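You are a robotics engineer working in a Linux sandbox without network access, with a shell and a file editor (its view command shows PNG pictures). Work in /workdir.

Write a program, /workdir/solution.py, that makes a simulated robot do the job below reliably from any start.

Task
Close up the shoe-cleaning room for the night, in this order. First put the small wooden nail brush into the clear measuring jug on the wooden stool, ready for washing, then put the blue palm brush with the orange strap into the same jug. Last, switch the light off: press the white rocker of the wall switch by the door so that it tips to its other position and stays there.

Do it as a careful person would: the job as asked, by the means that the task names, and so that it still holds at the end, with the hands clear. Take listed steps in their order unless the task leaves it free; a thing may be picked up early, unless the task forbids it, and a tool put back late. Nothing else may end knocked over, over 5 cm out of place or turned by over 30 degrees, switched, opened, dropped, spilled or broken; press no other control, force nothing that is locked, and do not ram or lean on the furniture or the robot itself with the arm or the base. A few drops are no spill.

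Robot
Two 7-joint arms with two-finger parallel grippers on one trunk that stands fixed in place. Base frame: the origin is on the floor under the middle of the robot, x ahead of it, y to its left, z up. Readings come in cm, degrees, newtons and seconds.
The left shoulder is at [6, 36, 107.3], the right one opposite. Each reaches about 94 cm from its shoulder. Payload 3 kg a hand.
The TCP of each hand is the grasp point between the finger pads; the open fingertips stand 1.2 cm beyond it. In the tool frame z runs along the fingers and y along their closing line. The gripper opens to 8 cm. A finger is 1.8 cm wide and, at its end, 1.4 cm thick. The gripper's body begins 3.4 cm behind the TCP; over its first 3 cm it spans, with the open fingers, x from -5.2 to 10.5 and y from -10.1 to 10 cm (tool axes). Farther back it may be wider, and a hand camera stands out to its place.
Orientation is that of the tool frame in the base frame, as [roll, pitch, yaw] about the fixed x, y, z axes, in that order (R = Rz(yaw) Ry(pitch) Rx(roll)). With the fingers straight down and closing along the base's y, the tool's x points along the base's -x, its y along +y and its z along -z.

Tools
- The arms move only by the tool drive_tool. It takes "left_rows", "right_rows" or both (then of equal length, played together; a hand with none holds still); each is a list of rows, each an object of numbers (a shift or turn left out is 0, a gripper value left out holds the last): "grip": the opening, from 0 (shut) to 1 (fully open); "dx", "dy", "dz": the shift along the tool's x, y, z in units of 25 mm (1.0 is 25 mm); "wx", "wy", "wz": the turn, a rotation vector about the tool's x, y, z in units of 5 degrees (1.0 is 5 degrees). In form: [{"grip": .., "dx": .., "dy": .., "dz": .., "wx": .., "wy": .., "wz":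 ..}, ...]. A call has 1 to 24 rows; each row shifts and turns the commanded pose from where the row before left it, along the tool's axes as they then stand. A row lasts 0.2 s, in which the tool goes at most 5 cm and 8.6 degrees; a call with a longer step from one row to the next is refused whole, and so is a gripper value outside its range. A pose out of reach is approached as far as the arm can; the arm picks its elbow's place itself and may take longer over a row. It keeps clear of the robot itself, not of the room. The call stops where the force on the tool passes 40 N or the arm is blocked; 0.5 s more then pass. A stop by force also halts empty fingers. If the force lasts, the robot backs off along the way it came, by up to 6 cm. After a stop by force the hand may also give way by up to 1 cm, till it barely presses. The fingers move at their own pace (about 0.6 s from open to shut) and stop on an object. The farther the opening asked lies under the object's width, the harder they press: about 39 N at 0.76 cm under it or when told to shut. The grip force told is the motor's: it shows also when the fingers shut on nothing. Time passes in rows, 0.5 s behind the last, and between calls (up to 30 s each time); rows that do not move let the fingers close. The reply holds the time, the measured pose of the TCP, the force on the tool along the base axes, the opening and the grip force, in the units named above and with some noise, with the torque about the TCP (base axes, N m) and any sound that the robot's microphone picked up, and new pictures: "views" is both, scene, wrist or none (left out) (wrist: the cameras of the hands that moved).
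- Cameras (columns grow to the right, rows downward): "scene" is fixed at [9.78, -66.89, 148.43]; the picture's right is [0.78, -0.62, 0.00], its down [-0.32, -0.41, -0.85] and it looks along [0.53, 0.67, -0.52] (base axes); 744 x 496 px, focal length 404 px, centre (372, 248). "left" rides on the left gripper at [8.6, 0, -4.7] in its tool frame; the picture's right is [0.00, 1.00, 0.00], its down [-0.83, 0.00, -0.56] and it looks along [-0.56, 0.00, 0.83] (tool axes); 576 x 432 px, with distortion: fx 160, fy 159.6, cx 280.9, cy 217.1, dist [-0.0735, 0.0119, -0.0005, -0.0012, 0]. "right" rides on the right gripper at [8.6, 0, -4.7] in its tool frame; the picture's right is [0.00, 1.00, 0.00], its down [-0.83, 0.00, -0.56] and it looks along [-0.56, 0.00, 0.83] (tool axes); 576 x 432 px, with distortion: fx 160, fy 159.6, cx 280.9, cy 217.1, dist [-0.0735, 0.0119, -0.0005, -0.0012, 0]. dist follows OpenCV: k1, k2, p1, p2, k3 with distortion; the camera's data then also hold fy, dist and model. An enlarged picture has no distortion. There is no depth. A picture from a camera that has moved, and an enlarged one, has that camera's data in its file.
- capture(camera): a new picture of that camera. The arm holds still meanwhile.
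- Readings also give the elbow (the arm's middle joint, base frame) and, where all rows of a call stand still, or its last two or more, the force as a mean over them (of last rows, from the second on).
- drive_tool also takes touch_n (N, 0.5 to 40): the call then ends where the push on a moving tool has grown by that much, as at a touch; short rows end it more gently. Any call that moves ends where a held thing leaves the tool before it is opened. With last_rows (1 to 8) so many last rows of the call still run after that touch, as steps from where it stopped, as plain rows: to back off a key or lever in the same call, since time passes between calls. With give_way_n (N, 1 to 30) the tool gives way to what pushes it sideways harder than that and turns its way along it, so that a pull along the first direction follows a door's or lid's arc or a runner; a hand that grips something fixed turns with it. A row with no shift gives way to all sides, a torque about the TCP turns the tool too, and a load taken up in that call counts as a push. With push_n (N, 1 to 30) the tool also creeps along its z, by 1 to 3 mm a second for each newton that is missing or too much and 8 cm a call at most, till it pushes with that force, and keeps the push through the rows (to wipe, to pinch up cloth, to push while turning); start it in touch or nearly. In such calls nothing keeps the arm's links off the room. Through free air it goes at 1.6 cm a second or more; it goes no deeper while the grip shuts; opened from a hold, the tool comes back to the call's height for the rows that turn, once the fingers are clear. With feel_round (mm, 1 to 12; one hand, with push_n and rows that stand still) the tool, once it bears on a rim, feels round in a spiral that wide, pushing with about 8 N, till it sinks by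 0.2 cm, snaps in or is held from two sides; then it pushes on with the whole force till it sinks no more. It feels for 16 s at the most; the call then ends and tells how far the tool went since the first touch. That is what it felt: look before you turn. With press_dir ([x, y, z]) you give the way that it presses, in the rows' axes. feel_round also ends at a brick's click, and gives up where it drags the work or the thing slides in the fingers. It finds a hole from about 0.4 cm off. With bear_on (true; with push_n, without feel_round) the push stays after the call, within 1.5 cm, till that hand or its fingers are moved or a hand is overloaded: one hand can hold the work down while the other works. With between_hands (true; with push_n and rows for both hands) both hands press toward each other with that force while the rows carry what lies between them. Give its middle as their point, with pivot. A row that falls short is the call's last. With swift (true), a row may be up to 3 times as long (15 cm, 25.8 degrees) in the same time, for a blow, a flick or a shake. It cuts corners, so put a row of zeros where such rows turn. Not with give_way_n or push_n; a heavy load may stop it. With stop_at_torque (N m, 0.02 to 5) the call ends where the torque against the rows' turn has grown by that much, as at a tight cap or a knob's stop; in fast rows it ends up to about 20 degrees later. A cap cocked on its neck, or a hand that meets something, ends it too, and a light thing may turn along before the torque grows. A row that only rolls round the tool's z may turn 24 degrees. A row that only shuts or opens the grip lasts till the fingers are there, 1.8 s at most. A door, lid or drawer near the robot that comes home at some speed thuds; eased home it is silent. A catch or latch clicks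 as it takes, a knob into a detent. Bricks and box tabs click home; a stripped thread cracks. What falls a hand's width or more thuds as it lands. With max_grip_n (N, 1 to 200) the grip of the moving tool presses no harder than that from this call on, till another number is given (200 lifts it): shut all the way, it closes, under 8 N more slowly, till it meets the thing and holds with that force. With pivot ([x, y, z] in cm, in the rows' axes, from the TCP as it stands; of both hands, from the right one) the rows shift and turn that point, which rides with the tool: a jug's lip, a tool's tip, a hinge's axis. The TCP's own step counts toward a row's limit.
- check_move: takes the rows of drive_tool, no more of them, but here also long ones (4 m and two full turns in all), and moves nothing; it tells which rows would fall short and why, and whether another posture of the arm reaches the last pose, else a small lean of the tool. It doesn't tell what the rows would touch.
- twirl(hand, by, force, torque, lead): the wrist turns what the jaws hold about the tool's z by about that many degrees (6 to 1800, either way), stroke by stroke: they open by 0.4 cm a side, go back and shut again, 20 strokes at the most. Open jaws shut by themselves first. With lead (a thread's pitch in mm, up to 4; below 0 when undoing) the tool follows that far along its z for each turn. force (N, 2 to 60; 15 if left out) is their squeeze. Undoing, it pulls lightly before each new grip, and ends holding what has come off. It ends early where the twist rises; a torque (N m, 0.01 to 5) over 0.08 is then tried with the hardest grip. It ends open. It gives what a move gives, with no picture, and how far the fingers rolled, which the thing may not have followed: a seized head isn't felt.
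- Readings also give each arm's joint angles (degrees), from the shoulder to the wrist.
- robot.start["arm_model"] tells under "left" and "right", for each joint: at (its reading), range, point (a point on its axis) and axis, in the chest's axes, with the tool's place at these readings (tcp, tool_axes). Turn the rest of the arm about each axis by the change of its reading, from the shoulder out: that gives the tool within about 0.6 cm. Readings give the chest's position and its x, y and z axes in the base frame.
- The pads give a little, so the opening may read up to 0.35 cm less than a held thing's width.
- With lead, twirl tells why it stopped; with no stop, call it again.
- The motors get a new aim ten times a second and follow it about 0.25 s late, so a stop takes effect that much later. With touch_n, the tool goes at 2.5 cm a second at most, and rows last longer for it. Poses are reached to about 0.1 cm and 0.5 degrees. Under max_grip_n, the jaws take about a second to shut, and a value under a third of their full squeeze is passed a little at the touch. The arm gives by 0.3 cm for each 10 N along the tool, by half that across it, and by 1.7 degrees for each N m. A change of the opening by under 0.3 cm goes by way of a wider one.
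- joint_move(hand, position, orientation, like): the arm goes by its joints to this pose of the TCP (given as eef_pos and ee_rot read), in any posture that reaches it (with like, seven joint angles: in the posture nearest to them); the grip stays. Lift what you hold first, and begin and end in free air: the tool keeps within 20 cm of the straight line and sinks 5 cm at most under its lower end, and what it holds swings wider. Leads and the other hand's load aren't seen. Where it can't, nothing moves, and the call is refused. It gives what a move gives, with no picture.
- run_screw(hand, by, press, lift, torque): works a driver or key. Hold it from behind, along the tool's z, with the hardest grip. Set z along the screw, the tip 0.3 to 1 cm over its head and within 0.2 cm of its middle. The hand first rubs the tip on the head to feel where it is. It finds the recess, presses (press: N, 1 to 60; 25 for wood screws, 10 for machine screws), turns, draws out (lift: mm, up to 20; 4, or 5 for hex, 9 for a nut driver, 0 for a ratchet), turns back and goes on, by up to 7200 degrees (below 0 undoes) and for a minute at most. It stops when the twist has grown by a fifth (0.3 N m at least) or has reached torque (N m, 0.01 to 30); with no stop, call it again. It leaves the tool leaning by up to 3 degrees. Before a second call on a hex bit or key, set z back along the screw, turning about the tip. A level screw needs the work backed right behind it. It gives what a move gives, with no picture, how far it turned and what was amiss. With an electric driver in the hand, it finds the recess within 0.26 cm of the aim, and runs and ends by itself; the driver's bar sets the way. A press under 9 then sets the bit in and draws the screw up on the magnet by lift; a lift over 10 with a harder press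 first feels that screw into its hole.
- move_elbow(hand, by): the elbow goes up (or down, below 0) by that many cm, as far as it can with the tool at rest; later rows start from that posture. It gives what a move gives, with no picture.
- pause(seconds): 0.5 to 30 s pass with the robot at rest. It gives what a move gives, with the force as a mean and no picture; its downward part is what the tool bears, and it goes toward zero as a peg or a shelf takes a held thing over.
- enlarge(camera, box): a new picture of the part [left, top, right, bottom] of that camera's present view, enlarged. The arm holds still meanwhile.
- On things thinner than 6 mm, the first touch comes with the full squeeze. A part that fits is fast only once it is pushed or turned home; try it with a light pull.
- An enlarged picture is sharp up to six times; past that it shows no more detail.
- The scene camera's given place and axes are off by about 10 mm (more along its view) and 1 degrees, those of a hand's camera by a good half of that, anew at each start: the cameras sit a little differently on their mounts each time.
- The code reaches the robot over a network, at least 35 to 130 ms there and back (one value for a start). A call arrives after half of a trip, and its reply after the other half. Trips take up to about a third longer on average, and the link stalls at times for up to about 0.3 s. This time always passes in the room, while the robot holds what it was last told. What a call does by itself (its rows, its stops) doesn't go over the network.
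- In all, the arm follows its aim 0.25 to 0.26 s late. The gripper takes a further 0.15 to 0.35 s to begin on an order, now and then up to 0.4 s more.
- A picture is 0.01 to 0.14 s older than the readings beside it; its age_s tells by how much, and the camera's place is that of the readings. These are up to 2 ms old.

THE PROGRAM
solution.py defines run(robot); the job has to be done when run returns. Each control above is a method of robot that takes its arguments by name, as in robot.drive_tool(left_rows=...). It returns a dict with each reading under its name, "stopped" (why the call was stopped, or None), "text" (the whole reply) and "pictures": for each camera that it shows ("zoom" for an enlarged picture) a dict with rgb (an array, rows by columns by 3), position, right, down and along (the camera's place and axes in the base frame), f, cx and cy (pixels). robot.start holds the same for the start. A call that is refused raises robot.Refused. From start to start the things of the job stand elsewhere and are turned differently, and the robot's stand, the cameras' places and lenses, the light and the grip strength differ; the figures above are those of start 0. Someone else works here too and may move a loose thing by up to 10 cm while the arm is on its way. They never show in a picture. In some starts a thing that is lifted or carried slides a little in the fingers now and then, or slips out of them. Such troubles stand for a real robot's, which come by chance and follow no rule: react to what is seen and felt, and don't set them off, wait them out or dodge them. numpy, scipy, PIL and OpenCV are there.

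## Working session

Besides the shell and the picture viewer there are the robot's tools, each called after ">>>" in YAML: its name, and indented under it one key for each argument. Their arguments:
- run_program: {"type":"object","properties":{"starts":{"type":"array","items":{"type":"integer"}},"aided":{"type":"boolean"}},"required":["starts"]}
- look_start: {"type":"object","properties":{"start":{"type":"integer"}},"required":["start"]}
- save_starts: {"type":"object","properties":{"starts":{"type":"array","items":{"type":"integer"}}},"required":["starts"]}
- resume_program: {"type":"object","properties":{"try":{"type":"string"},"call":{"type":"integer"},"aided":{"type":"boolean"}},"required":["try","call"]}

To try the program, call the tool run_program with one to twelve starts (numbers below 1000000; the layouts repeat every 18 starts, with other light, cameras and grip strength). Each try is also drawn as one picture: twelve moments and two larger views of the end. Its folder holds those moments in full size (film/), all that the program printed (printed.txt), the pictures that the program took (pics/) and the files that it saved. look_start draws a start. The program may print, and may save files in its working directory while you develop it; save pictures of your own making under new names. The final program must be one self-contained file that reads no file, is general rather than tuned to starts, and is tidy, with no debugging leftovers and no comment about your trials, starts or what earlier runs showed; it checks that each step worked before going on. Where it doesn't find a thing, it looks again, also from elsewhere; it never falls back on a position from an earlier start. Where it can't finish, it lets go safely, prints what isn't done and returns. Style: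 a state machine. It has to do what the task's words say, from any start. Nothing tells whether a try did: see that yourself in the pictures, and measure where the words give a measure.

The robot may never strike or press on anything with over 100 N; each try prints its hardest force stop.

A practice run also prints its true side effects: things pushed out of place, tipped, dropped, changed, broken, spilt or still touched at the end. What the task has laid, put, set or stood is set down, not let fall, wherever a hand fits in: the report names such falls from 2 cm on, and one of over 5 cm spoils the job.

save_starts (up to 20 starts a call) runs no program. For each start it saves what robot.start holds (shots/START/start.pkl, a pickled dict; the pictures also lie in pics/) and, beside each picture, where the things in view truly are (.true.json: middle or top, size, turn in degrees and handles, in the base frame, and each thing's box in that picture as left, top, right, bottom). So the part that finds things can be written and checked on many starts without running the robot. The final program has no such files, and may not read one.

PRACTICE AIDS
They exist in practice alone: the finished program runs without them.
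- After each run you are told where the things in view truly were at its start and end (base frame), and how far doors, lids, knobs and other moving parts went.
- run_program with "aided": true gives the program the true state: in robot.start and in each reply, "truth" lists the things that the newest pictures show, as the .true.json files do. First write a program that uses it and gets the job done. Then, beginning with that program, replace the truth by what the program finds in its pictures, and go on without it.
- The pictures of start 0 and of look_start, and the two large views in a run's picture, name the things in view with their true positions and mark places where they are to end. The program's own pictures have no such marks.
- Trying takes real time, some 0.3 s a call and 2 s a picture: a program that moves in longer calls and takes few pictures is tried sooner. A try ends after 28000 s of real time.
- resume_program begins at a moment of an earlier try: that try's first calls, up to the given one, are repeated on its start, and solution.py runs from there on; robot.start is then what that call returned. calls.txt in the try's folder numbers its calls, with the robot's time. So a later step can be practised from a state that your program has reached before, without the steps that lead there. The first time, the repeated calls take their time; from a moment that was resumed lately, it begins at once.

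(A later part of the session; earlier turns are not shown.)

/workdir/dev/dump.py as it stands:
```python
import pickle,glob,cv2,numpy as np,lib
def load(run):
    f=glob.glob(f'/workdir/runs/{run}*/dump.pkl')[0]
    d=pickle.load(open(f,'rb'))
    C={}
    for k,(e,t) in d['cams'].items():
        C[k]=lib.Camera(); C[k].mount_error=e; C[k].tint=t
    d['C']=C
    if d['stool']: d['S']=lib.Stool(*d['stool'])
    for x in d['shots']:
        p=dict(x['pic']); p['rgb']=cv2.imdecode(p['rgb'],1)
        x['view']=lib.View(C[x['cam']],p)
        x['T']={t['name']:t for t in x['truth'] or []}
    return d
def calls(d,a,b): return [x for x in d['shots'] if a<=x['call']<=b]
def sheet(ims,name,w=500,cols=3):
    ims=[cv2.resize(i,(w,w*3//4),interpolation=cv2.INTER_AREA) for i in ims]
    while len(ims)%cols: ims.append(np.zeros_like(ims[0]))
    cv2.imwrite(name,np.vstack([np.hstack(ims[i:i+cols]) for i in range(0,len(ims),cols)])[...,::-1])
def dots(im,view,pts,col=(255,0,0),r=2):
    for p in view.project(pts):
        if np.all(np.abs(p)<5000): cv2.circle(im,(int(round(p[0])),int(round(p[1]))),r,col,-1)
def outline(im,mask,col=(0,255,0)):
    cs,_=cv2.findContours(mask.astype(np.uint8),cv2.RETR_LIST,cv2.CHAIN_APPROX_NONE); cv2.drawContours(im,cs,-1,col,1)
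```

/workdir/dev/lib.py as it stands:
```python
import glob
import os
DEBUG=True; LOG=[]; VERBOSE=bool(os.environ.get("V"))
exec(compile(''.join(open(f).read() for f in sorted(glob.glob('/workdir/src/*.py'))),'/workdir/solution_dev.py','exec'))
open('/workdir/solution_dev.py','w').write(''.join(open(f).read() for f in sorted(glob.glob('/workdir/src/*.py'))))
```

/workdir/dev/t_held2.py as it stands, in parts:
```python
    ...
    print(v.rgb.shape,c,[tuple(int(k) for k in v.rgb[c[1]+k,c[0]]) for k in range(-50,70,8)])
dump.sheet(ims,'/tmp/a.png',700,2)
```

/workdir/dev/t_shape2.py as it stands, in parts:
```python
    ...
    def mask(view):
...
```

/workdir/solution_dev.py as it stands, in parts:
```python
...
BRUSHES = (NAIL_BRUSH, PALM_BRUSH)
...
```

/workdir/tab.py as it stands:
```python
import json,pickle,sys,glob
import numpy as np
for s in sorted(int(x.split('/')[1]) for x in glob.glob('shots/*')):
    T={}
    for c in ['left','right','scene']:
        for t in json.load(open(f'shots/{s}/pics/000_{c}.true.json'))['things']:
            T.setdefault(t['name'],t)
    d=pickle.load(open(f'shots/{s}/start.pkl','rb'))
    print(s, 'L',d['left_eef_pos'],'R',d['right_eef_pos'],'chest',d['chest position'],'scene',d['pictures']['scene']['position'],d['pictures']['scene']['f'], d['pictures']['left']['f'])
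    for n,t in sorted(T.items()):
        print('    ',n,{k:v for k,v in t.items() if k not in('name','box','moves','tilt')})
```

```bash
cd /workdir; cat > lg.sh <<'EOF'
#!/bin/bash
# lg.sh run [pattern]
sed 's/np.float[0-9]*//g' /workdir/runs/$1/log.txt | grep -E "${2:-.}" | cut -c1-${W:-210}
EOF
chmod +x lg.sh; for s in 0 7 12 11 14 17; do echo == $s; ./lg.sh 011_start$s 'inhand|held [np]|TROUB|!|cost' | awk '{k=$0; sub(/^\[[^]]*\] */,"",k); print $1,$2,k}' | W=150 cut -c1-150; done
```

```text
== 0
[48s c39] grasp cost 4.0 [ 52.78 -22.91  52.24] tilt 30
[64s c55] inhand [-2.22  0.12  1.92] tilt 0 yaw -89.0 rot [-180.0, 30.0, -90.4] w 3.56 g 39.1
[69s c57] inhand [-2.26 -0.01  1.97] tilt 40 yaw -86.0 rot [-179.7, -10.0, -86.0] w 3.57 g 38.1
[69s c57] release cost -2.9 [ 67.96 -15.9   63.05]
[69s c63] release cost -2.4 [ 67.89 -16.2   63.8 ]
[69s c63] held nail brush 1.0 [-2.67 -0.05  1.36]
[72s c64] inhand [-2.29  0.04  1.93] tilt 40 yaw -86.0 rot [-179.8, -9.9, -85.9] w 3.57 g 38.0
[77s c65] inhand [-2.32  0.06  1.94] tilt 40 yaw -86.0 rot [-179.8, -9.9, -85.9] w 3.57 g 38.0
[78s c66] inhand [-2.32 -0.05  1.96] tilt 40 yaw -86.0 rot [-179.7, -9.9, -85.9] w 3.57 g 38.7
[80s c67] inhand [-3.64  0.04 11.32] tilt 0 yaw -83.0 rot [179.9, -10.3, -85.9] w 4.25 g 0.2
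[96s c87] grasp cost 5.1 [71.64 24.71 51.72] tilt 15
[111s c103] inhand [0.17 0.01 0.23] tilt 0 yaw -15.0 rot [180.0, 15.1, 166.1] w 4.81 g 38.5
[117s c105] inhand [ 0.11 -0.01  0.28] tilt 9 yaw -39.0 rot [-179.9, 20.1, 140.9] w 4.78 g 38.0
[118s c106] inhand [ 0.05 -0.01  0.28] tilt 9 yaw -39.0 rot [-179.9, 20.0, 141.0] w 4.78 g 38.0
[118s c106] release cost 2.4 [ 67.98 -14.42  64.3 ]
[118s c112] release cost 2.3 [ 68.   -14.43  64.3 ]
[118s c112] held palm brush 1.0 [-0.02  0.03  0.02]
[120s c113] inhand [0.01 0.01 0.3 ] tilt 9 yaw -39.0 rot [-179.9, 20.0, 141.0] w 4.78 g 37.6
[124s c114] inhand [ 0.1  -0.03  0.22] tilt 9 yaw -39.0 rot [-179.9, 20.0, 141.0] w 4.78 g 37.5
[126s c115] ! drive_tool None thud {'left': ([68.04, -14.49, 64.26], 5.5)}
[126s c115] inhand [2.84 0.09 8.61] tilt 0 yaw -38.0 rot [-179.9, 20.0, 141.0] w 5.5 g 0.1
[152s c143] ! drive_tool None click {'right': ([82.03, -15.05, 120.95], 0.0)}
== 7
[47s c39] grasp cost 5.1 [ 72.88 -19.74  52.47] tilt 15
[62s c55] inhand [1.03 0.02 3.36] tilt 0 yaw -147.0 rot [179.9, 15.0, -146.3] w 3.67 g 0.2
[63s c57] ! drive_tool stopped in row 3 (right hand): the held thing left the tool; the commanded pose is now the measured one None {'right': ([73.12,
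[63s c57] inhand [2.05 0.06 6.42] tilt 0 yaw -147.0 rot [-179.8, 15.7, -146.3] w 0.0 g 22.9
[63s c57] TROUBLE Trouble('the right hand did not get there: stopped in row 3 (right hand): the held thing left the tool; the commanded pose is now th
[63s c57] release cost 4.3 [74.66  8.32 64.54]
[77s c72] grasp cost 5.3 [ 73.27 -19.74  52.46] tilt 15
[93s c88] inhand [0.2  0.02 0.08] tilt 0 yaw -147.0 rot [179.8, 14.6, -146.6] w 3.54 g 32.3
[95s c90] ! drive_tool stopped in row 8 (right hand): the held thing left the tool; the commanded pose is now the measured one None {'right': ([70.62,
[95s c90] inhand [ 2.27 -0.89 18.76] tilt 0 yaw -151.0 rot [-180.0, 14.9, -146.5] w 0.01 g 22.9
[95s c90] TROUBLE Trouble('the right hand did not get there: stopped in row 8 (right hand): the held thing left the tool; the commanded pose is now th
[95s c90] release cost 4.3 [74.66  8.27 64.54]
[108s c105] grasp cost 5.4 [ 73.67 -19.    52.46] tilt 15
[123s c121] inhand [ 0.25 -0.04  0.23] tilt 0 yaw -150.0 rot [-180.0, 14.8, -150.1] w 3.54 g 32.5
[128s c123] inhand [0.25 0.   0.35] tilt 5 yaw -147.0 rot [179.8, 20.0, -147.3] w 3.56 g 32.2
[129s c124] inhand [0.29 0.04 0.3 ] tilt 5 yaw -147.0 rot [179.8, 20.0, -147.4] w 3.56 g 32.4
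[129s c124] release cost 4.3 [74.66  8.32 64.54]
[129s c130] release cost 4.3 [74.72  8.16 64.54]
[129s c130] held nail brush 1.0 [-0.09  0.02 -0.29]
[132s c131] inhand [0.27 0.05 0.23] tilt 5 yaw -147.0 rot [179.8, 19.9, -147.4] w 3.56 g 32.0
[136s c132] inhand [ 0.24 -0.03  0.25] tilt 5 yaw -147.0 rot [179.8, 19.9, -147.4] w 3.56 g 31.9
[137s c133] ! drive_tool None thud {'right': ([74.8, 8.2, 64.52], 4.26)}
[137s c133] inhand [ 4.47  0.48 11.59] tilt 0 yaw -160.0 rot [179.8, 19.9, -147.4] w 4.26 g 0.0
[156s c157] grasp cost 9.1 [76.42 32.09 52.08] tilt 30
[164s c173] TROUBLE Trouble('the palm brush is out of sight')
[179s c188] grasp cost 9.1 [76.41 32.16 52.08] tilt 30
[195s c207] inhand [-0.89 -0.3   1.22] tilt 0 yaw 117.0 rot [-179.8, 30.0, 138.3] w 5.52 g 31.9
[200s c209] inhand [-0.96 -0.31  1.27] tilt 30 yaw 134.0 rot [179.8, 0.0, 157.6] w 5.48 g 31.3
[200s c209] release cost -1.0 [73.57  8.61 65.79]
[200s c215] release cost -0.8 [73.72  8.44 65.79]
[200s c215] held palm brush 0.75 [-1.34  0.17  0.54]
[202s c216] inhand [-0.98 -0.29  1.28] tilt 30 yaw 134.0 rot [179.8, 0.1, 157.6] w 5.48 g 30.7
[206s c217] inhand [-0.95 -0.32  1.24] tilt 30 yaw 134.0 rot [179.8, 0.0, 157.6] w 5.5 g 31.2
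[208s c218] inhand [-0.63 -0.37 10.66] tilt 0 yaw 132.0 rot [179.8, 0.0, 157.6] w 6.22 g 0.1
[231s c244] ! drive_tool None click {'right': ([81.87, -14.99, 121.14], 0.0)}
== 12
[45s c39] grasp cost 4.1 [ 28.19 -11.05  52.27] tilt 8
[57s c53] ! drive_tool stopped in row 8 (right hand): the arm was blocked (arm near the robot's body); the commanded pose is now the measured one None
[57s c53] TROUBLE Trouble("the right hand did not get there: stopped in row 8 (right hand): the arm was blocked (arm near the robot's body); the comma
[69s c67] grasp cost 4.1 [ 28.19 -11.03  52.24] tilt 8
[85s c83] inhand [ 0.03 -0.05  0.51] tilt 0 yaw -90.0 rot [172.0, -0.1, -89.8] w 3.64 g 33.1
[90s c85] inhand [ 0.08 -0.12  0.54] tilt 8 yaw -85.0 rot [179.8, -0.2, -84.9] w 3.64 g 32.9
[90s c85] release cost -1.1 [43.77  9.21 61.8 ]
[90s c91] release cost -1.1 [43.66  9.19 62.05]
[90s c91] held nail brush 0.81 [-0.01 -0.11  0.09]
[92s c92] inhand [ 0.08 -0.13  0.53] tilt 8 yaw -85.0 rot [179.8, -0.2, -84.9] w 3.64 g 32.7
[96s c93] inhand [ 0.03 -0.15  0.53] tilt 7 yaw -85.0 rot [179.8, -0.1, -84.9] w 3.64 g 32.7
[98s c94] inhand [-0.07 -0.4   9.92] tilt 0 yaw -83.0 rot [179.8, -0.1, -84.9] w 4.35 g 0.0
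[116s c115] grasp cost 3.5 [26.91 19.54 51.5 ] tilt 0
[131s c131] inhand [0.1  0.   0.22] tilt 0 yaw -41.0 rot [179.9, -0.1, -21.2] w 5.58 g 32.7
[135s c133] inhand [0.09 0.03 0.22] tilt 10 yaw -60.0 rot [-179.9, 9.9, -40.0] w 5.58 g 32.7
[135s c133] release cost -0.3 [43.76  9.17 64.55]
[135s c139] release cost -0.1 [43.59  9.27 64.55]
[135s c139] held palm brush 0.61 [ 0.36 -0.05  0.03]
[137s c140] inhand [ 0.04 -0.01  0.16] tilt 10 yaw -60.0 rot [-179.9, 9.8, -40.1] w 5.58 g 32.8
[140s c141] inhand [ 0.09 -0.02  0.22] tilt 10 yaw -60.0 rot [-179.9, 9.8, -40.1] w 5.58 g 32.8
[142s c142] ! drive_tool None thud {'right': ([43.46, 9.23, 64.55], 6.26)}
[142s c142] inhand [1.34 0.27 9.26] tilt 0 yaw -58.0 rot [-179.9, 9.8, -40.1] w 6.26 g 0.0
[169s c171] ! drive_tool None click {'right': ([71.93, -20.12, 120.7], 0.0)}
== 11
[46s c39] grasp cost 0.8 [ 45.69 -20.39  52.42] tilt 0
[61s c55] inhand [-0.13 -0.01  0.52] tilt 0 yaw -62.0 rot [179.7, 0.0, -62.3] w 3.56 g 33.1
[64s c57] inhand [-0.06 -0.02  0.5 ] tilt 0 yaw -48.0 rot [179.7, 0.0, -48.1] w 3.56 g 33.1
[64s c57] release cost -1.1 [47.72  1.38 61.91]
[64s c63] release cost -1.1 [47.66  1.4  61.91]
[64s c63] held nail brush 0.58 [-0.02 -0.04 -0.09]
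[66s c64] inhand [-0.04 -0.01  0.46] tilt 0 yaw -48.0 rot [179.7, 0.0, -48.1] w 3.56 g 32.7
[70s c65] inhand [-0.09 -0.05  0.49] tilt 0 yaw -48.0 rot [179.7, 0.0, -48.1] w 3.56 g 32.9
[72s c66] inhand [-0.09 -0.09  9.69] tilt 0 yaw -48.0 rot [179.7, 0.0, -48.1] w 4.25 g 0.1
[89s c86] grasp cost 2.1 [29.79 12.   51.61] tilt 0
[104s c102] inhand [0.04 0.04 0.03] tilt 0 yaw -115.0 rot [-179.8, -0.2, -124.1] w 5.06 g 32.8
[107s c104] inhand [-0.05  0.05  0.09] tilt 0 yaw -130.0 rot [179.9, -0.1, -138.3] w 5.07 g 33.0
[107s c104] release cost -1.0 [47.72  1.38 63.91]
[107s c110] release cost -0.7 [47.69  1.46 63.91]
[107s c110] held palm brush 0.64 [-0.01 -0.08 -0.27]
[109s c111] inhand [ 0.01 -0.    0.06] tilt 0 yaw -130.0 rot [179.9, -0.1, -138.2] w 5.07 g 32.5
[113s c112] inhand [0.02 0.03 0.04] tilt 0 yaw -130.0 rot [179.9, -0.1, -138.2] w 5.07 g 32.8
[114s c113] inhand [-0.2   0.1   8.55] tilt 0 yaw -134.0 rot [179.9, -0.1, -138.2] w 5.78 g 0.0
[138s c141] ! drive_tool None click {'right': ([81.93, -10.21, 120.5], 0.01)}
== 14
[44s c39] grasp cost 0.8 [ 52.38 -21.61  52.68] tilt 0
[59s c55] inhand [ 0.14 -0.    1.  ] tilt 0 yaw -88.0 rot [179.7, -0.2, -88.4] w 3.54 g 33.1
[63s c57] inhand [0.12 0.04 1.2 ] tilt 0 yaw -62.0 rot [-180.0, -0.1, -61.7] w 3.54 g 33.1
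[63s c57] release cost -1.1 [56.61 11.95 62.17]
[63s c63] release cost -1.1 [56.62 11.95 62.67]
[63s c63] held nail brush 0.61 [0.1  0.01 0.52]
[66s c64] inhand [0.1  0.01 1.17] tilt 1 yaw -62.0 rot [-180.0, 0.0, -61.7] w 3.54 g 32.6
[70s c65] inhand [ 0.11 -0.01  1.25] tilt 1 yaw -62.0 rot [-180.0, 0.0, -61.7] w 3.54 g 33.0
[72s c66] ! drive_tool None thud {'right': ([56.53, 11.98, 62.84], 4.25)}
[72s c66] inhand [ 0.15 -0.11 10.74] tilt 0 yaw -62.0 rot [-180.0, 0.0, -61.7] w 4.25 g 0.0
[90s c86] grasp cost 7.3 [44.59  9.66 52.21] tilt 30
[106s c102] inhand [ 1.41 -0.37  1.58] tilt 0 yaw -100.0 rot [-179.9, -30.0, 59.6] w 5.32 g 33.1
[110s c104] inhand [ 1.62 -0.32  1.7 ] tilt 40 yaw -94.0 rot [-180.0, 10.0, 64.3] w 5.11 g 32.6
[110s c104] release cost -2.0 [56.35 11.2  65.17]
[110s c110] TROUBLE Trouble('the jug has been moved, or the palm brush has slid')
[110s c110] held palm brush 0.64 [ 2.1  -0.04  0.46]
[113s c112] inhand [ 1.6  -0.42  1.72] tilt 40 yaw -94.0 rot [-179.9, 10.1, 64.8] w 5.11 g 33.7
[113s c112] release cost -0.9 [56.22 10.73 66.17]
[113s c118] release cost -0.8 [56.14 10.59 66.17]
[113s c118] held palm brush 0.64 [ 2.07 -0.06  0.4 ]
[115s c119] inhand [ 1.61 -0.32  1.71] tilt 40 yaw -94.0 rot [-179.9, 10.1, 64.8] w 5.11 g 32.5
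[118s c120] inhand [ 1.59 -0.31  1.67] tilt 40 yaw -94.0 rot [180.0, 10.1, 64.8] w 5.11 g 31.9
[120s c121] inhand [ 2.4  -0.28 10.57] tilt 0 yaw -106.0 rot [-179.9, 10.1, 64.3] w 5.81 g 0.1
[148s c152] ! drive_tool None click {'right': ([71.89, -14.83, 120.87], 0.0)}
== 17
[44s c39] grasp cost 0.8 [ 39.4  -22.24  52.32] tilt 0
[59s c55] inhand [ 0.12 -0.01  0.51] tilt 0 yaw 86.0 rot [179.8, -0.1, -94.1] w 3.54 g 45.0
[63s c57] inhand [0.1  0.03 0.52] tilt 0 yaw 98.0 rot [179.8, 0.0, -81.5] w 3.54 g 45.5
[63s c57] release cost -1.1 [50.59 -0.36 61.95]
[63s c63] release cost -1.1 [50.63 -0.23 61.95]
[63s c63] held nail brush 0.61 [ 0.13  0.01 -0.07]
[64s c64] inhand [0.09 0.02 0.52] tilt 0 yaw 98.0 rot [179.9, 0.0, -81.6] w 3.54 g 44.3
[69s c65] inhand [ 0.15 -0.02  0.56] tilt 0 yaw 98.0 rot [179.9, 0.1, -81.6] w 3.54 g 45.1
[71s c66] inhand [ 0.16 -0.19  9.85] tilt 0 yaw 98.0 rot [179.9, 0.0, -81.6] w 4.24 g 0.0
[88s c87] grasp cost 1.9 [44.14 11.16 51.99] tilt 30
[103s c103] inhand [-0.24  0.04  0.33] tilt 0 yaw -13.0 rot [-180.0, -30.0, -12.5] w 4.83 g 45.6
[107s c105] inhand [-0.22  0.01  0.44] tilt 30 yaw -21.0 rot [-179.9, 0.1, -21.3] w 4.86 g 45.0
[107s c105] release cost -2.1 [50.84 -0.49 63.95]
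[107s c111] release cost -2.0 [50.79 -0.44 63.95]
[107s c111] held palm brush 0.78 [-0.08 -0.04  0.09]
[108s c112] inhand [-0.22  0.02  0.44] tilt 29 yaw -21.0 rot [-179.9, 0.0, -21.3] w 4.86 g 44.9
[113s c113] inhand [-0.15  0.05  0.37] tilt 29 yaw -21.0 rot [-179.9, 0.0, -21.3] w 4.86 g 44.8
[114s c114] inhand [-0.99 -0.15  8.68] tilt 0 yaw -23.0 rot [-179.9, 0.0, -21.3] w 5.56 g 0.1
[142s c143] ! drive_tool None click {'right': ([76.96, -19.97, 120.74], 0.0)}
```

View /workdir/runs/011_start7/film.png

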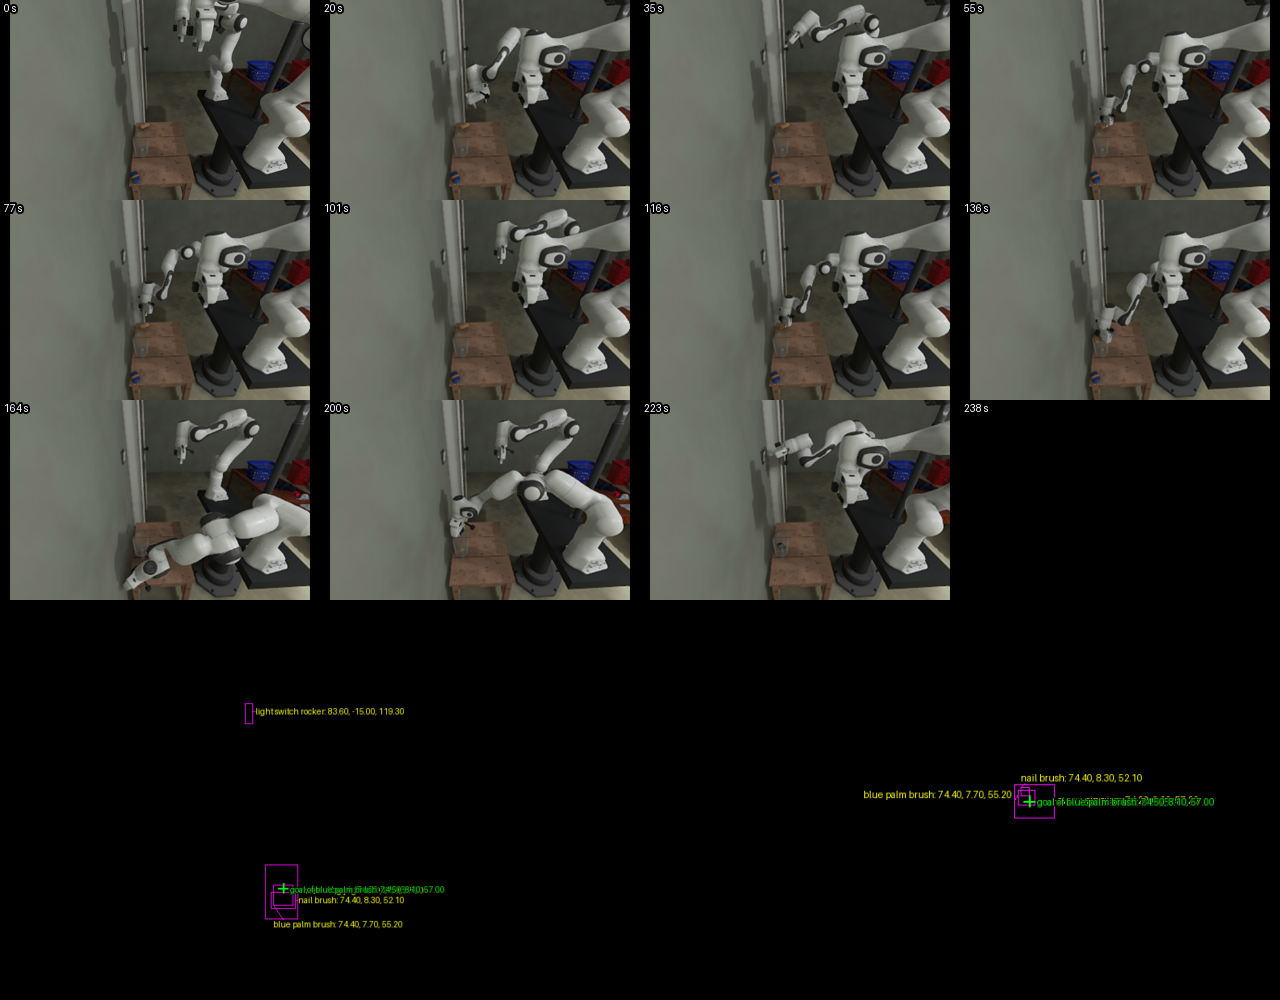

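```bash
cd /workdir; ./lg.sh 011_start12 | grep -v inhand | sed -n 1,45p; echo; W=250 ./lg.sh 011_start7 | grep -v inhand | awk '/c157/,/c207/' | head -50
```

```text
[23s c17] survey cpu 1.2 right [41.99, -29.88, 112.0] [-179.8, 0.1, -179.8] w 7.99 q [ 12 -35  -2 145  -2  70  11] aimerr [-0.01  0.12  0.  ]
[23s c17]      stool [ 20.25 -36.75] [62.75 22.75] 49.80008210216053
[34s c25] locate_switch cpu 0.6 right [58.7, -32.91, 125.17] [-180.0, 44.8, -180.0] w 7.99 q [  0 -27   4 137  -2  25   5] aimerr [ 0.2   0.09 -0.08]
[34s c25]      switch [ 73.83 -19.93 119.25] 1 [73.7, -20.0, 119.3]
[38s c35] take_stock cpu 0.7 right [41.89, -29.9, 112.04] [-179.8, 0.2, 179.8] w 7.99 q [  3 -35   6 145   3  70   7] aimerr [-0.11  0.1   0.04]
[38s c35]      jug [[0.55, 0.55, 0.44]]
[38s c35]      find nail brush 2.04 1.0
[38s c35]      find palm brush 1.66 1.0
[38s c35]      jug [43.77  9.11] err [ 0.07 -0.12] 0.3 tilt 0
[38s c35]      nail brush [ 28.19 -11.05  52.37] up 1.0 err [0.09 0.05] 0.5 true z 51.7 0
[38s c35]      palm brush [26.9  19.55 51.59] up 1.0 err [-0.    0.05] 0.8 true z 51.4 0
[45s c39] approach cpu 0.5 right [28.21, -10.86, 69.35] [172.1, -0.1, -89.2] w 6.69 q [ 31  33   8 155 -25  -1 -29] aimerr [0.02 0.19 0.1 ]
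[45s c39]      grasp cost 4.1 [ 28.19 -11.05  52.27] tilt 8
[45s c39]      check right every row is in reach
[45s c39]      check right every row is in reach
[45s c39]      jug [43.77  9.11] err [ 0.07 -0.12] 0.3 tilt 0
[45s c39]      nail brush [ 28.19 -11.05  52.37] up 1.0 err [0.09 0.05] 0.5 true z 51.7 0
[45s c39]      palm brush [26.9  19.55 51.59] up 1.0 err [-0.    0.05] 0.8 true z 51.4 0
[57s c53]    ! drive_tool stopped in row 8 (right hand): the arm was blocked (arm near the robot's body); the commanded pose is now the measured one None {'right': ([28.13, -11.0, 54.25], 6.69)}
[57s c53]   TROUBLE Trouble("the right hand did not get there: stopped in row 8 (right hand): the arm was blocked (arm near the robot's body); the commanded pose is now the measured one")
[57s c53] close_in cpu 2.6 right [28.13, -11.0, 54.25] [172.0, -0.1, -89.7] w 6.69 q [ 42  63  -4 134 -36 -14 -16] aimerr [0. 0. 0.]
[57s c53]      jug [[0.53, 0.54, 0.2], [0.53, 0.54, 0.2]]
[57s c53]      find nail brush 2.06 1.0
[57s c53]      jug [[0.5, 0.54, 0.01], [0.51, 0.54, 0.01]]
[57s c53]      find nail brush 1.94 1.0
[57s c53]      jug [43.72  9.26] err [0.02 0.03] -0.4 tilt 0
[57s c53]      nail brush [ 28.18 -11.03  52.22] up 1.0 err [0.08 0.07] 0.4 true z 51.7 0
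[57s c53]      palm brush [26.9  19.55 51.59] up 1.0 err [-0.    0.05] 0.8 true z 51.4 0
[57s c53] recover cpu 0.0 right [28.13, -11.0, 54.25] [172.0, -0.1, -89.7] w 6.69 q [ 42  63  -4 134 -36 -14 -16] aimerr [0. 0. 0.]
[57s c53]      jug [43.72  9.26] err [0.02 0.03] -0.4 tilt 0
[57s c53]      nail brush [ 28.18 -11.03  52.22] up 1.0 err [0.08 0.07] 0.4 true z 51.7 0
[57s c53]      palm brush [26.9  19.55 51.59] up 1.0 err [-0.    0.05] 0.8 true z 51.4 0
[62s c63] take_stock cpu 0.8 right [42.0, -30.1, 112.06] [179.8, 0.2, -179.9] w 6.69 q [-14 -37  20 144  12  72  -2] aimerr [ 0.   -0.1   0.06]
[62s c63]      jug [[0.55, 0.54, 0.43], [0.54, 0.54, 0.43]]
[62s c63]      find nail brush 2.02 1.0
[62s c63]      find palm brush 1.66 1.0
[62s c63]      jug [43.77  9.21] err [ 0.07 -0.02] -0.4 tilt 0
[62s c63]      nail brush [ 28.19 -11.03  52.34] up 1.0 err [0.09 0.07] 0.8 true z 51.7 0
[62s c63]      palm brush [26.91 19.55 51.6 ] up 1.0 err [0.01 0.05] 1.0 true z 51.4 0
[69s c67] approach cpu 0.6 right [28.27, -11.12, 69.29] [172.0, 0.0, -89.4] w 6.69 q [ 22  34  10 152 -52   2  -8] aimerr [ 0.08 -0.09  0.04]
[69s c67]      grasp cost 4.1 [ 28.19 -11.03  52.24] tilt 8
[69s c67]      check right every row is in reach
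[69s c67]      check right every row is in reach
[69s c67]      jug [43.77  9.21] err [ 0.07 -0.02] -0.4 tilt 0
[69s c67]      nail brush [ 28.19 -11.03  52.34] up 1.0 err [0.09 0.07] 0.8 true z 51.7 0

[156s c157] approach cpu 0.5 left [76.36, 31.87, 68.86] [-179.7, 30.0, 134.0] w 8.0 q [-25  65  29  95   2   7 -63] aimerr [-0.06 -0.22 -0.22]
[156s c157]      grasp cost 9.1 [76.42 32.09 52.08] tilt 30
[156s c157]      check left every row is in reach
[156s c157]      check left every row is in reach
[156s c157]      jug [74.56  8.42] err [0.1 0.3] 1.3 tilt 0
[156s c157]      palm brush [77.29 30.15 51.85] up 1.0 err [-0.21  0.15] 1.1 true z 51.4 0
[164s c173]   TROUBLE Trouble('the palm brush is out of sight')
[164s c173] close_in cpu 2.3 left [76.66, 32.02, 55.51] [-179.8, 30.0, 134.5] w 8.0 q [-21  87  28  74  -1   7 -67] aimerr [ 0.2  -0.03 -0.07]
[164s c173]      jug [[0.19, 0.03, 0.41], [0.18, 0.04, 0.41]]
[164s c173]      find palm brush 1.84 0.94
[164s c173]      jug [[0.32, 0.15, 0.47], [0.32, 0.15, 0.47]]
[164s c173]      find palm brush 1.43 0.69
[164s c173]      find palm brush 1.38 0.64
[164s c173]      jug [74.41  8.22] err [-0.05  0.1 ] -0.8 tilt 0
[164s c173]      palm brush [77.35 30.11 51.96] up 1.0 err [-0.15  0.11] 1.6 true z 51.4 0
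[164s c173] recover cpu 0.0 left [76.66, 32.02, 55.51] [-179.8, 30.0, 134.5] w 8.0 q [-21  87  28  74  -1   7 -67] aimerr [ 0.2  -0.03 -0.07]
[164s c173]      jug [74.41  8.22] err [-0.05  0.1 ] -0.8 tilt 0
[164s c173]      palm brush [77.35 30.11 51.96] up 1.0 err [-0.15  0.11] 1.6 true z 51.4 0
[172s c184] take_stock cpu 1.0 left [42.19, 29.96, 112.09] [-179.9, 0.1, 179.7] w 8.0 q [ 12 -34  -2 144  -1  70  10] aimerr [ 0.19 -0.04  0.09]
[172s c184]      jug [[0.43, 0.45, 0.42], [0.41, 0.5, 0.38]]
[172s c184]      find nail brush 0.42 0.47
[172s c184]      find nail brush 0.41 0.44
[172s c184]      find nail brush 0.37 0.31
[172s c184]      find palm brush 1.67 1.0
[172s c184]      jug [74.41  8.27] err [-0.05  0.15] -0.1 tilt 0
[172s c184]      palm brush [77.28 30.22 51.87] up 1.0 err [-0.22  0.22] 1.0 true z 51.4 0
[179s c188] approach cpu 0.5 left [76.48, 31.94, 69.1] [-179.8, 29.9, 133.7] w 8.0 q [-24  64  28  95   6   8 -66] aimerr [ 0.07 -0.22  0.02]
[179s c188]      grasp cost 9.1 [76.41 32.16 52.08] tilt 30
[179s c188]      check left every row is in reach
[179s c188]      check left every row is in reach
[179s c188]      jug [74.41  8.27] err [-0.05  0.15] -0.1 tilt 0
[179s c188]      palm brush [77.28 30.22 51.87] up 1.0 err [-0.22  0.22] 1.0 true z 51.4 0
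[192s c205] close_in cpu 2.6 left [77.27, 31.56, 52.02] [-179.9, 30.0, 138.2] w 8.0 q [-16  94  26  64   7   7 -69] aimerr [ 0.32 -0.33 -0.06]
[192s c205]      jug [[0.15, 0.02, 0.41], [0.15, 0.02, 0.41]]
[192s c205]      find palm brush 1.85 0.97
[192s c205]      jug [[0.3, 0.14, 0.48], [0.3, 0.15, 0.48]]
[192s c205]      find palm brush 1.43 0.69
[192s c205]      find palm brush 1.37 0.83
[192s c205]      jug [74.41  8.27] err [-0.05  0.15] -0.8 tilt 0
[192s c205]      palm brush [77.96 30.02 51.85] up 1.0 err [0.46 0.02] 5.4 true z 51.4 0
[195s c207] pick_up cpu 0.0 left [77.37, 31.65, 54.91] [-179.8, 30.0, 138.3] w 5.52 q [-17  88  25  71   7   6 -68] aimerr [ 0.42 -0.24 -0.17]
```

```bash
cd /workdir/dev; cat > t_show.py <<'EOF'
# t_show.py run brush call... : masks and the true outline
import dump,lib,sys,numpy as np,cv2
from lib import *
d=dump.load(sys.argv[1]); ims=[]; brush=BRUSHES[int(sys.argv[2])]
for c in sys.argv[3:]:
    a,b=map(int,c.split('-')) if '-' in c else (int(c),int(c))
    for x in dump.calls(d,a,b):
        v=x['view']; im=(255*(v.rgb/255.)**0.65).astype(np.uint8); dump.outline(im,brush.mask(v))
        cv2.putText(im,f"{x['call']} {x['cam']} {x['state']}",(5,20),0,0.7,(255,255,0),2)
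        ims.append(im)
dump.sheet(ims,'/tmp/a.png',480 if len(ims)>6 else 560,4 if len(ims)>9 else 3)
EOF
python t_show.py 011_start7 1 168-173 213-215
```

```text
(no output)
```

View /tmp/a.png

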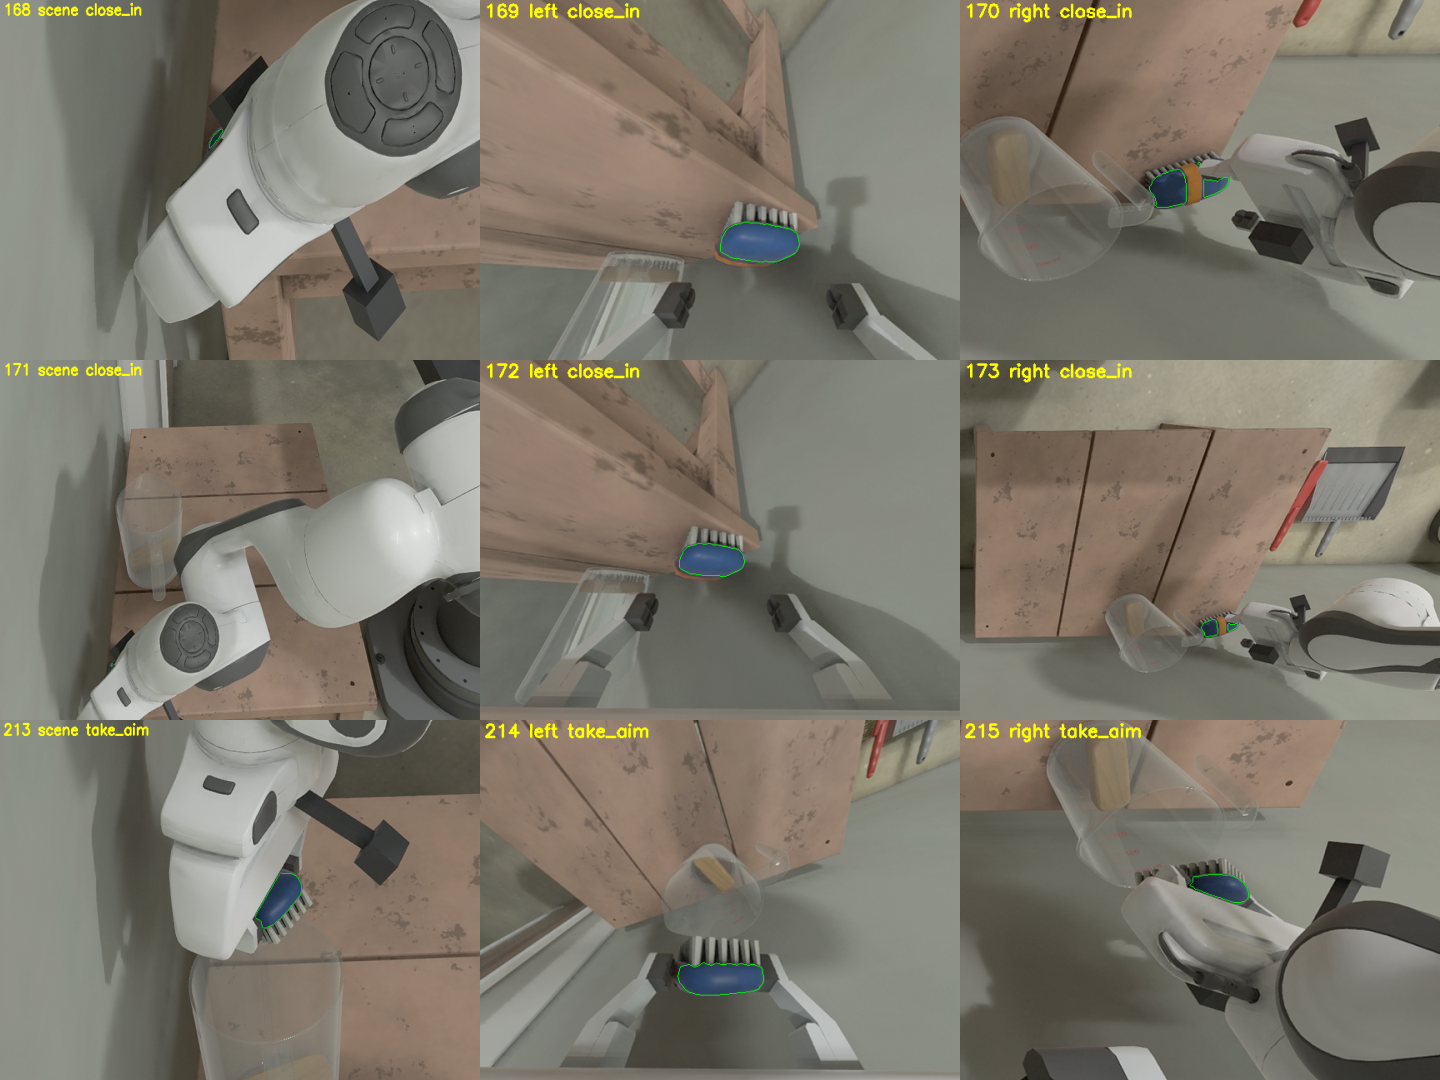

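```bash
cd /workdir; cp -r src /workdir/dev/src_v1; python - <<'EOF'
import pickle
d=pickle.load(open('shots/0/start.pkl','rb')) if __import__('os').path.exists('shots/0/start.pkl') else None
print(d['arm_model']['right'])
EOF
cat dev/t_plan.py; python tab.py 2>/dev/null | head -24 | cut -c1-200
```

```text
{'at': [5.6, -21.47, 5.17, 106.56, 1.9, 94.83, 10.57], 'range': [[-164.0, 164.0], [-99.0, 99.0], [-164.0, 164.0], [6.0, 174.0], [-164.0, 164.0], [-33.0, 179.0], [-209.0, 119.0]], 'point': [[6.0, -36.0, 0.0], [6.0, -36.0, 0.0], [-5.51, -37.13, 29.41], [2.03, -35.64, 32.41], [38.91, -28.48, 43.86], [38.91, -28.48, 43.86], [47.56, -26.86, 33.16]], 'axis': [[0.0, 0.0, 1.0], [-0.0975, 0.9952, 0.0], [-0.3643, -0.0357, 0.9306], [-0.1807, 0.983, -0.033], [0.9795, 0.1829, 0.0842], [-0.1835, 0.983, 0.0], [0.0, 0.0, -1.0]], 'slides': [False, False, False, False, False, False, False], 'tcp': [47.56, -26.86, 23.16], 'tool_axes': [[-1.0, -0.0001, 0.0], [-0.0001, 1.0, 0.0], [0.0, 0.0, -1.0]]}
import sys,time; sys.path.insert(0,'dev')
from lib import *; from data import *
import pickle,glob,json
np.set_printoptions(precision=1,suppress=True,linewidth=220)
class R: pass
def setup(s):
    d=load(s); r=R(); r.start=d['start']; arms=[Arm(r,h) for h in HANDS]
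    room=Room(); room.stool=calibrated(s)['stool']; room.stool.height=50.; T=d['T']
    room.switch=np.array(T['light switch rocker']['pivot'])
    j=T['measuring jug']; a=np.radians(j['yaw'])
    room.jug=jug_poses([j['centre'][0]-1.5*np.cos(a),j['centre'][1]-1.5*np.sin(a),a],room.stool)
    for b,n in ((NAIL_BRUSH,'nail brush'),(PALM_BRUSH,'blue palm brush')):
        room.lying[b]=make_pose([*T[n]['centre'][:2],50+b.rests[0][1]],turn('z',np.radians(T[n]['yaw'])))
    return room,arms
def describe(room,p,b):
    pts=hand_points(p.opening); P=p.pose; fr,_=b.footprint(room.lying[b])
    loc=np.linalg.inv(fr)@P
    return f"{p.arm.name[0]} cost {p.cost:.1f} off {loc[:3,3]} tilt {np.degrees(np.arccos(-P[2,2])):.0f} skew {np.degrees(np.arcsin(loc[0,1])):.0f} roll {np.degrees(np.arcsin(loc[2,1])):.0f} twist {np.degrees(p.arm.twist(P)):.0f} strain {p.arm.strain(P):.1f} jug {jug_distance(place(P,pts),room.jug).min():.1f} wall {room.fixed_clearance(P,pts):.1f}"
if __name__=='__main__':
  for s in range(18,36):
    room,arms=setup(s)
    for b in (NAIL_BRUSH,PALM_BRUSH):
        t=time.time(); g=plan_grasps(room,arms,b); t=time.time()-t
        if not g: print(s-18,b.name,'NONE'); continue
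        p=g[0]; t1=time.time(); r=plan_releases(room,p.arm,b,p.held,2*b.half[1]-.2,p.pose); t1=time.time()-t1
        q=r[0]; loc=np.linalg.inv(room.jug)@q.pose; load_=place(loc@p.held,b.body)
        print(s-18,b.name[:4],describe(room,p,b),f'| rel {q.cost:.1f} z {loc[2,3]:.1f} low {load_[:,2].min():.1f} tilt {np.degrees(np.arccos(-loc[2,2])):.0f} cl {mouth_distance(load_).min():.2f} {mouth_distance(place(loc,hand_points(q.opening))).min():.2f} st {p.arm.strain(q.pose):.1f} t {t:.1f} {t1:.1f}')
        del room.lying[b]
0 L [45.32, 17.35, 136.8] R [47.56, -26.85, 130.47] chest [-0.01, 0.01, 107.32] scene [  9.78 -66.89 148.43] 403.5 160.0
     blue palm brush {'centre': [71.6, 24.7, 51.4], 'size': [8.2, 5.0, 2.9], 'yaw': -15.0, 'foot_top_z': [50.0, 52.9]}
     light switch rocker {'centre': [83.6, -15.0, 119.3], 'handles': [[83.6, -15.0, 117.3]], 'axis': [0.0, -1.0, 0.0], 'pivot': [83.7, -15.0, 119.3], 'now': 7.0, 'shut_open': [-7.0, 7.0]}
     measuring jug {'centre': [66.4, -15.0, 57.2], 'size': [17.3, 12.0, 14.5], 'yaw': -154.0, 'foot_top_z': [50.0, 64.5], 'handles': [[59.2, -18.6, 58.0]]}
     nail brush {'centre': [52.1, -20.2, 51.7], 'size': [9.5, 3.6, 3.4], 'yaw': -80.0, 'foot_top_z': [50.0, 53.4]}
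1 L [47.78, 8.27, 135.02] R [51.59, -31.33, 139.21] chest [0.0, -0.01, 107.29] scene [ 30.89 -87.65 145.88] 448.7 160.0
     blue palm brush {'centre': [38.3, 20.3, 51.4], 'size': [8.2, 5.0, 2.9], 'yaw': 110.0, 'foot_top_z': [50.0, 52.9]}
     light switch rocker {'centre': [78.6, -20.0, 119.3], 'handles': [[78.6, -20.0, 117.3]], 'axis': [0.0, -1.0, 0.0], 'pivot': [78.7, -20.0, 119.3], 'now': 7.0, 'shut_open': [-7.0, 7.0]}
     measuring jug {'centre': [68.9, -15.1, 57.2], 'size': [17.3, 12.0, 14.5], 'yaw': -5.0, 'foot_top_z': [50.0, 64.5], 'handles': [[76.9, -15.8, 58.0]]}
     nail brush {'centre': [48.0, -13.4, 51.7], 'size': [9.5, 3.6, 3.4], 'yaw': 143.0, 'foot_top_z': [50.0, 53.4]}
2 L [46.66, 13.3, 131.82] R [51.45, -23.6, 133.68] chest [-0.0, 0.0, 107.3] scene [ 58.56  81.33 152.09] 426.4 160.0
     blue palm brush {'centre': [38.1, 15.4, 51.4], 'size': [8.2, 5.0, 2.9], 'yaw': -12.0, 'foot_top_z': [50.0, 52.9]}
     light switch rocker {'centre': [88.6, -15.0, 119.3], 'handles': [[88.7, -15.0, 117.3]], 'axis': [0.0, -1.0, 0.0], 'pivot': [88.7, -15.0, 119.3], 'now': 7.0, 'shut_open': [-7.0, 7.0]}
     measuring jug {'centre': [64.5, -4.2, 57.2], 'size': [17.3, 12.0, 14.5], 'yaw': -89.0, 'foot_top_z': [50.0, 64.5], 'handles': [[64.7, -12.3, 58.0]]}
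     nail brush {'centre': [37.6, 3.6, 51.7], 'size': [9.5, 3.6, 3.4], 'yaw': 8.0, 'foot_top_z': [50.0, 53.4]}
3 L [47.74, 8.63, 131.94] R [46.37, -31.06, 130.49] chest [0.0, 0.01, 107.28] scene [ 55.52  64.72 152.78] 424.9 160.0
     blue palm brush {'centre': [53.2, -2.1, 51.4], 'size': [8.2, 5.0, 2.9], 'yaw': 113.0, 'foot_top_z': [50.0, 52.9]}
     light switch rocker {'centre': [83.6, -20.0, 119.3], 'handles': [[83.7, -20.0, 117.3]], 'axis': [0.0, -1.0, 0.0], 'pivot': [83.7, -20.0, 119.3], 'now': 7.0, 'shut_open': [-7.0, 7.0]}
     measuring jug {'centre': [74.3, -0.9, 57.2], 'size': [17.3, 12.0, 14.5], 'yaw': 20.0, 'foot_top_z': [50.0, 64.5], 'handles': [[81.8, 1.9, 58.0]]}
     nail brush {'centre': [46.6, -29.2, 51.7], 'size': [9.5, 3.6, 3.4], 'yaw': -98.0, 'foot_top_z': [50.0, 53.4]}
4 L [57.33, 19.73, 130.25] R [44.83, -25.06, 139.36] chest [0.01, 0.01, 107.29] scene [  2.97 -77.55 149.64] 427.0 160.0
     blue palm brush {'centre': [32.5, 12.5, 51.4], 'size': [8.2, 5.0, 2.9], 'yaw': -62.0, 'foot_top_z': [50.0, 52.9]}
     light switch rocker {'centre': [88.6, -15.0, 119.3], 'handles': [[88.6, -15.0, 117.3]], 'axis': [0.0, -1.0, 0.0], 'pivot': [88.7, -15.0, 119.3], 'now': 7.0, 'shut_open': [-7.0, 7.0]}
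     measuring jug {'centre': [57.1, 9.7, 57.2], 'size': [17.3, 12.0, 14.5], 'yaw': 11.0, 'foot_top_z': [50.0, 64.5], 'handles': [[65.0, 11.2, 58.0]]}
```

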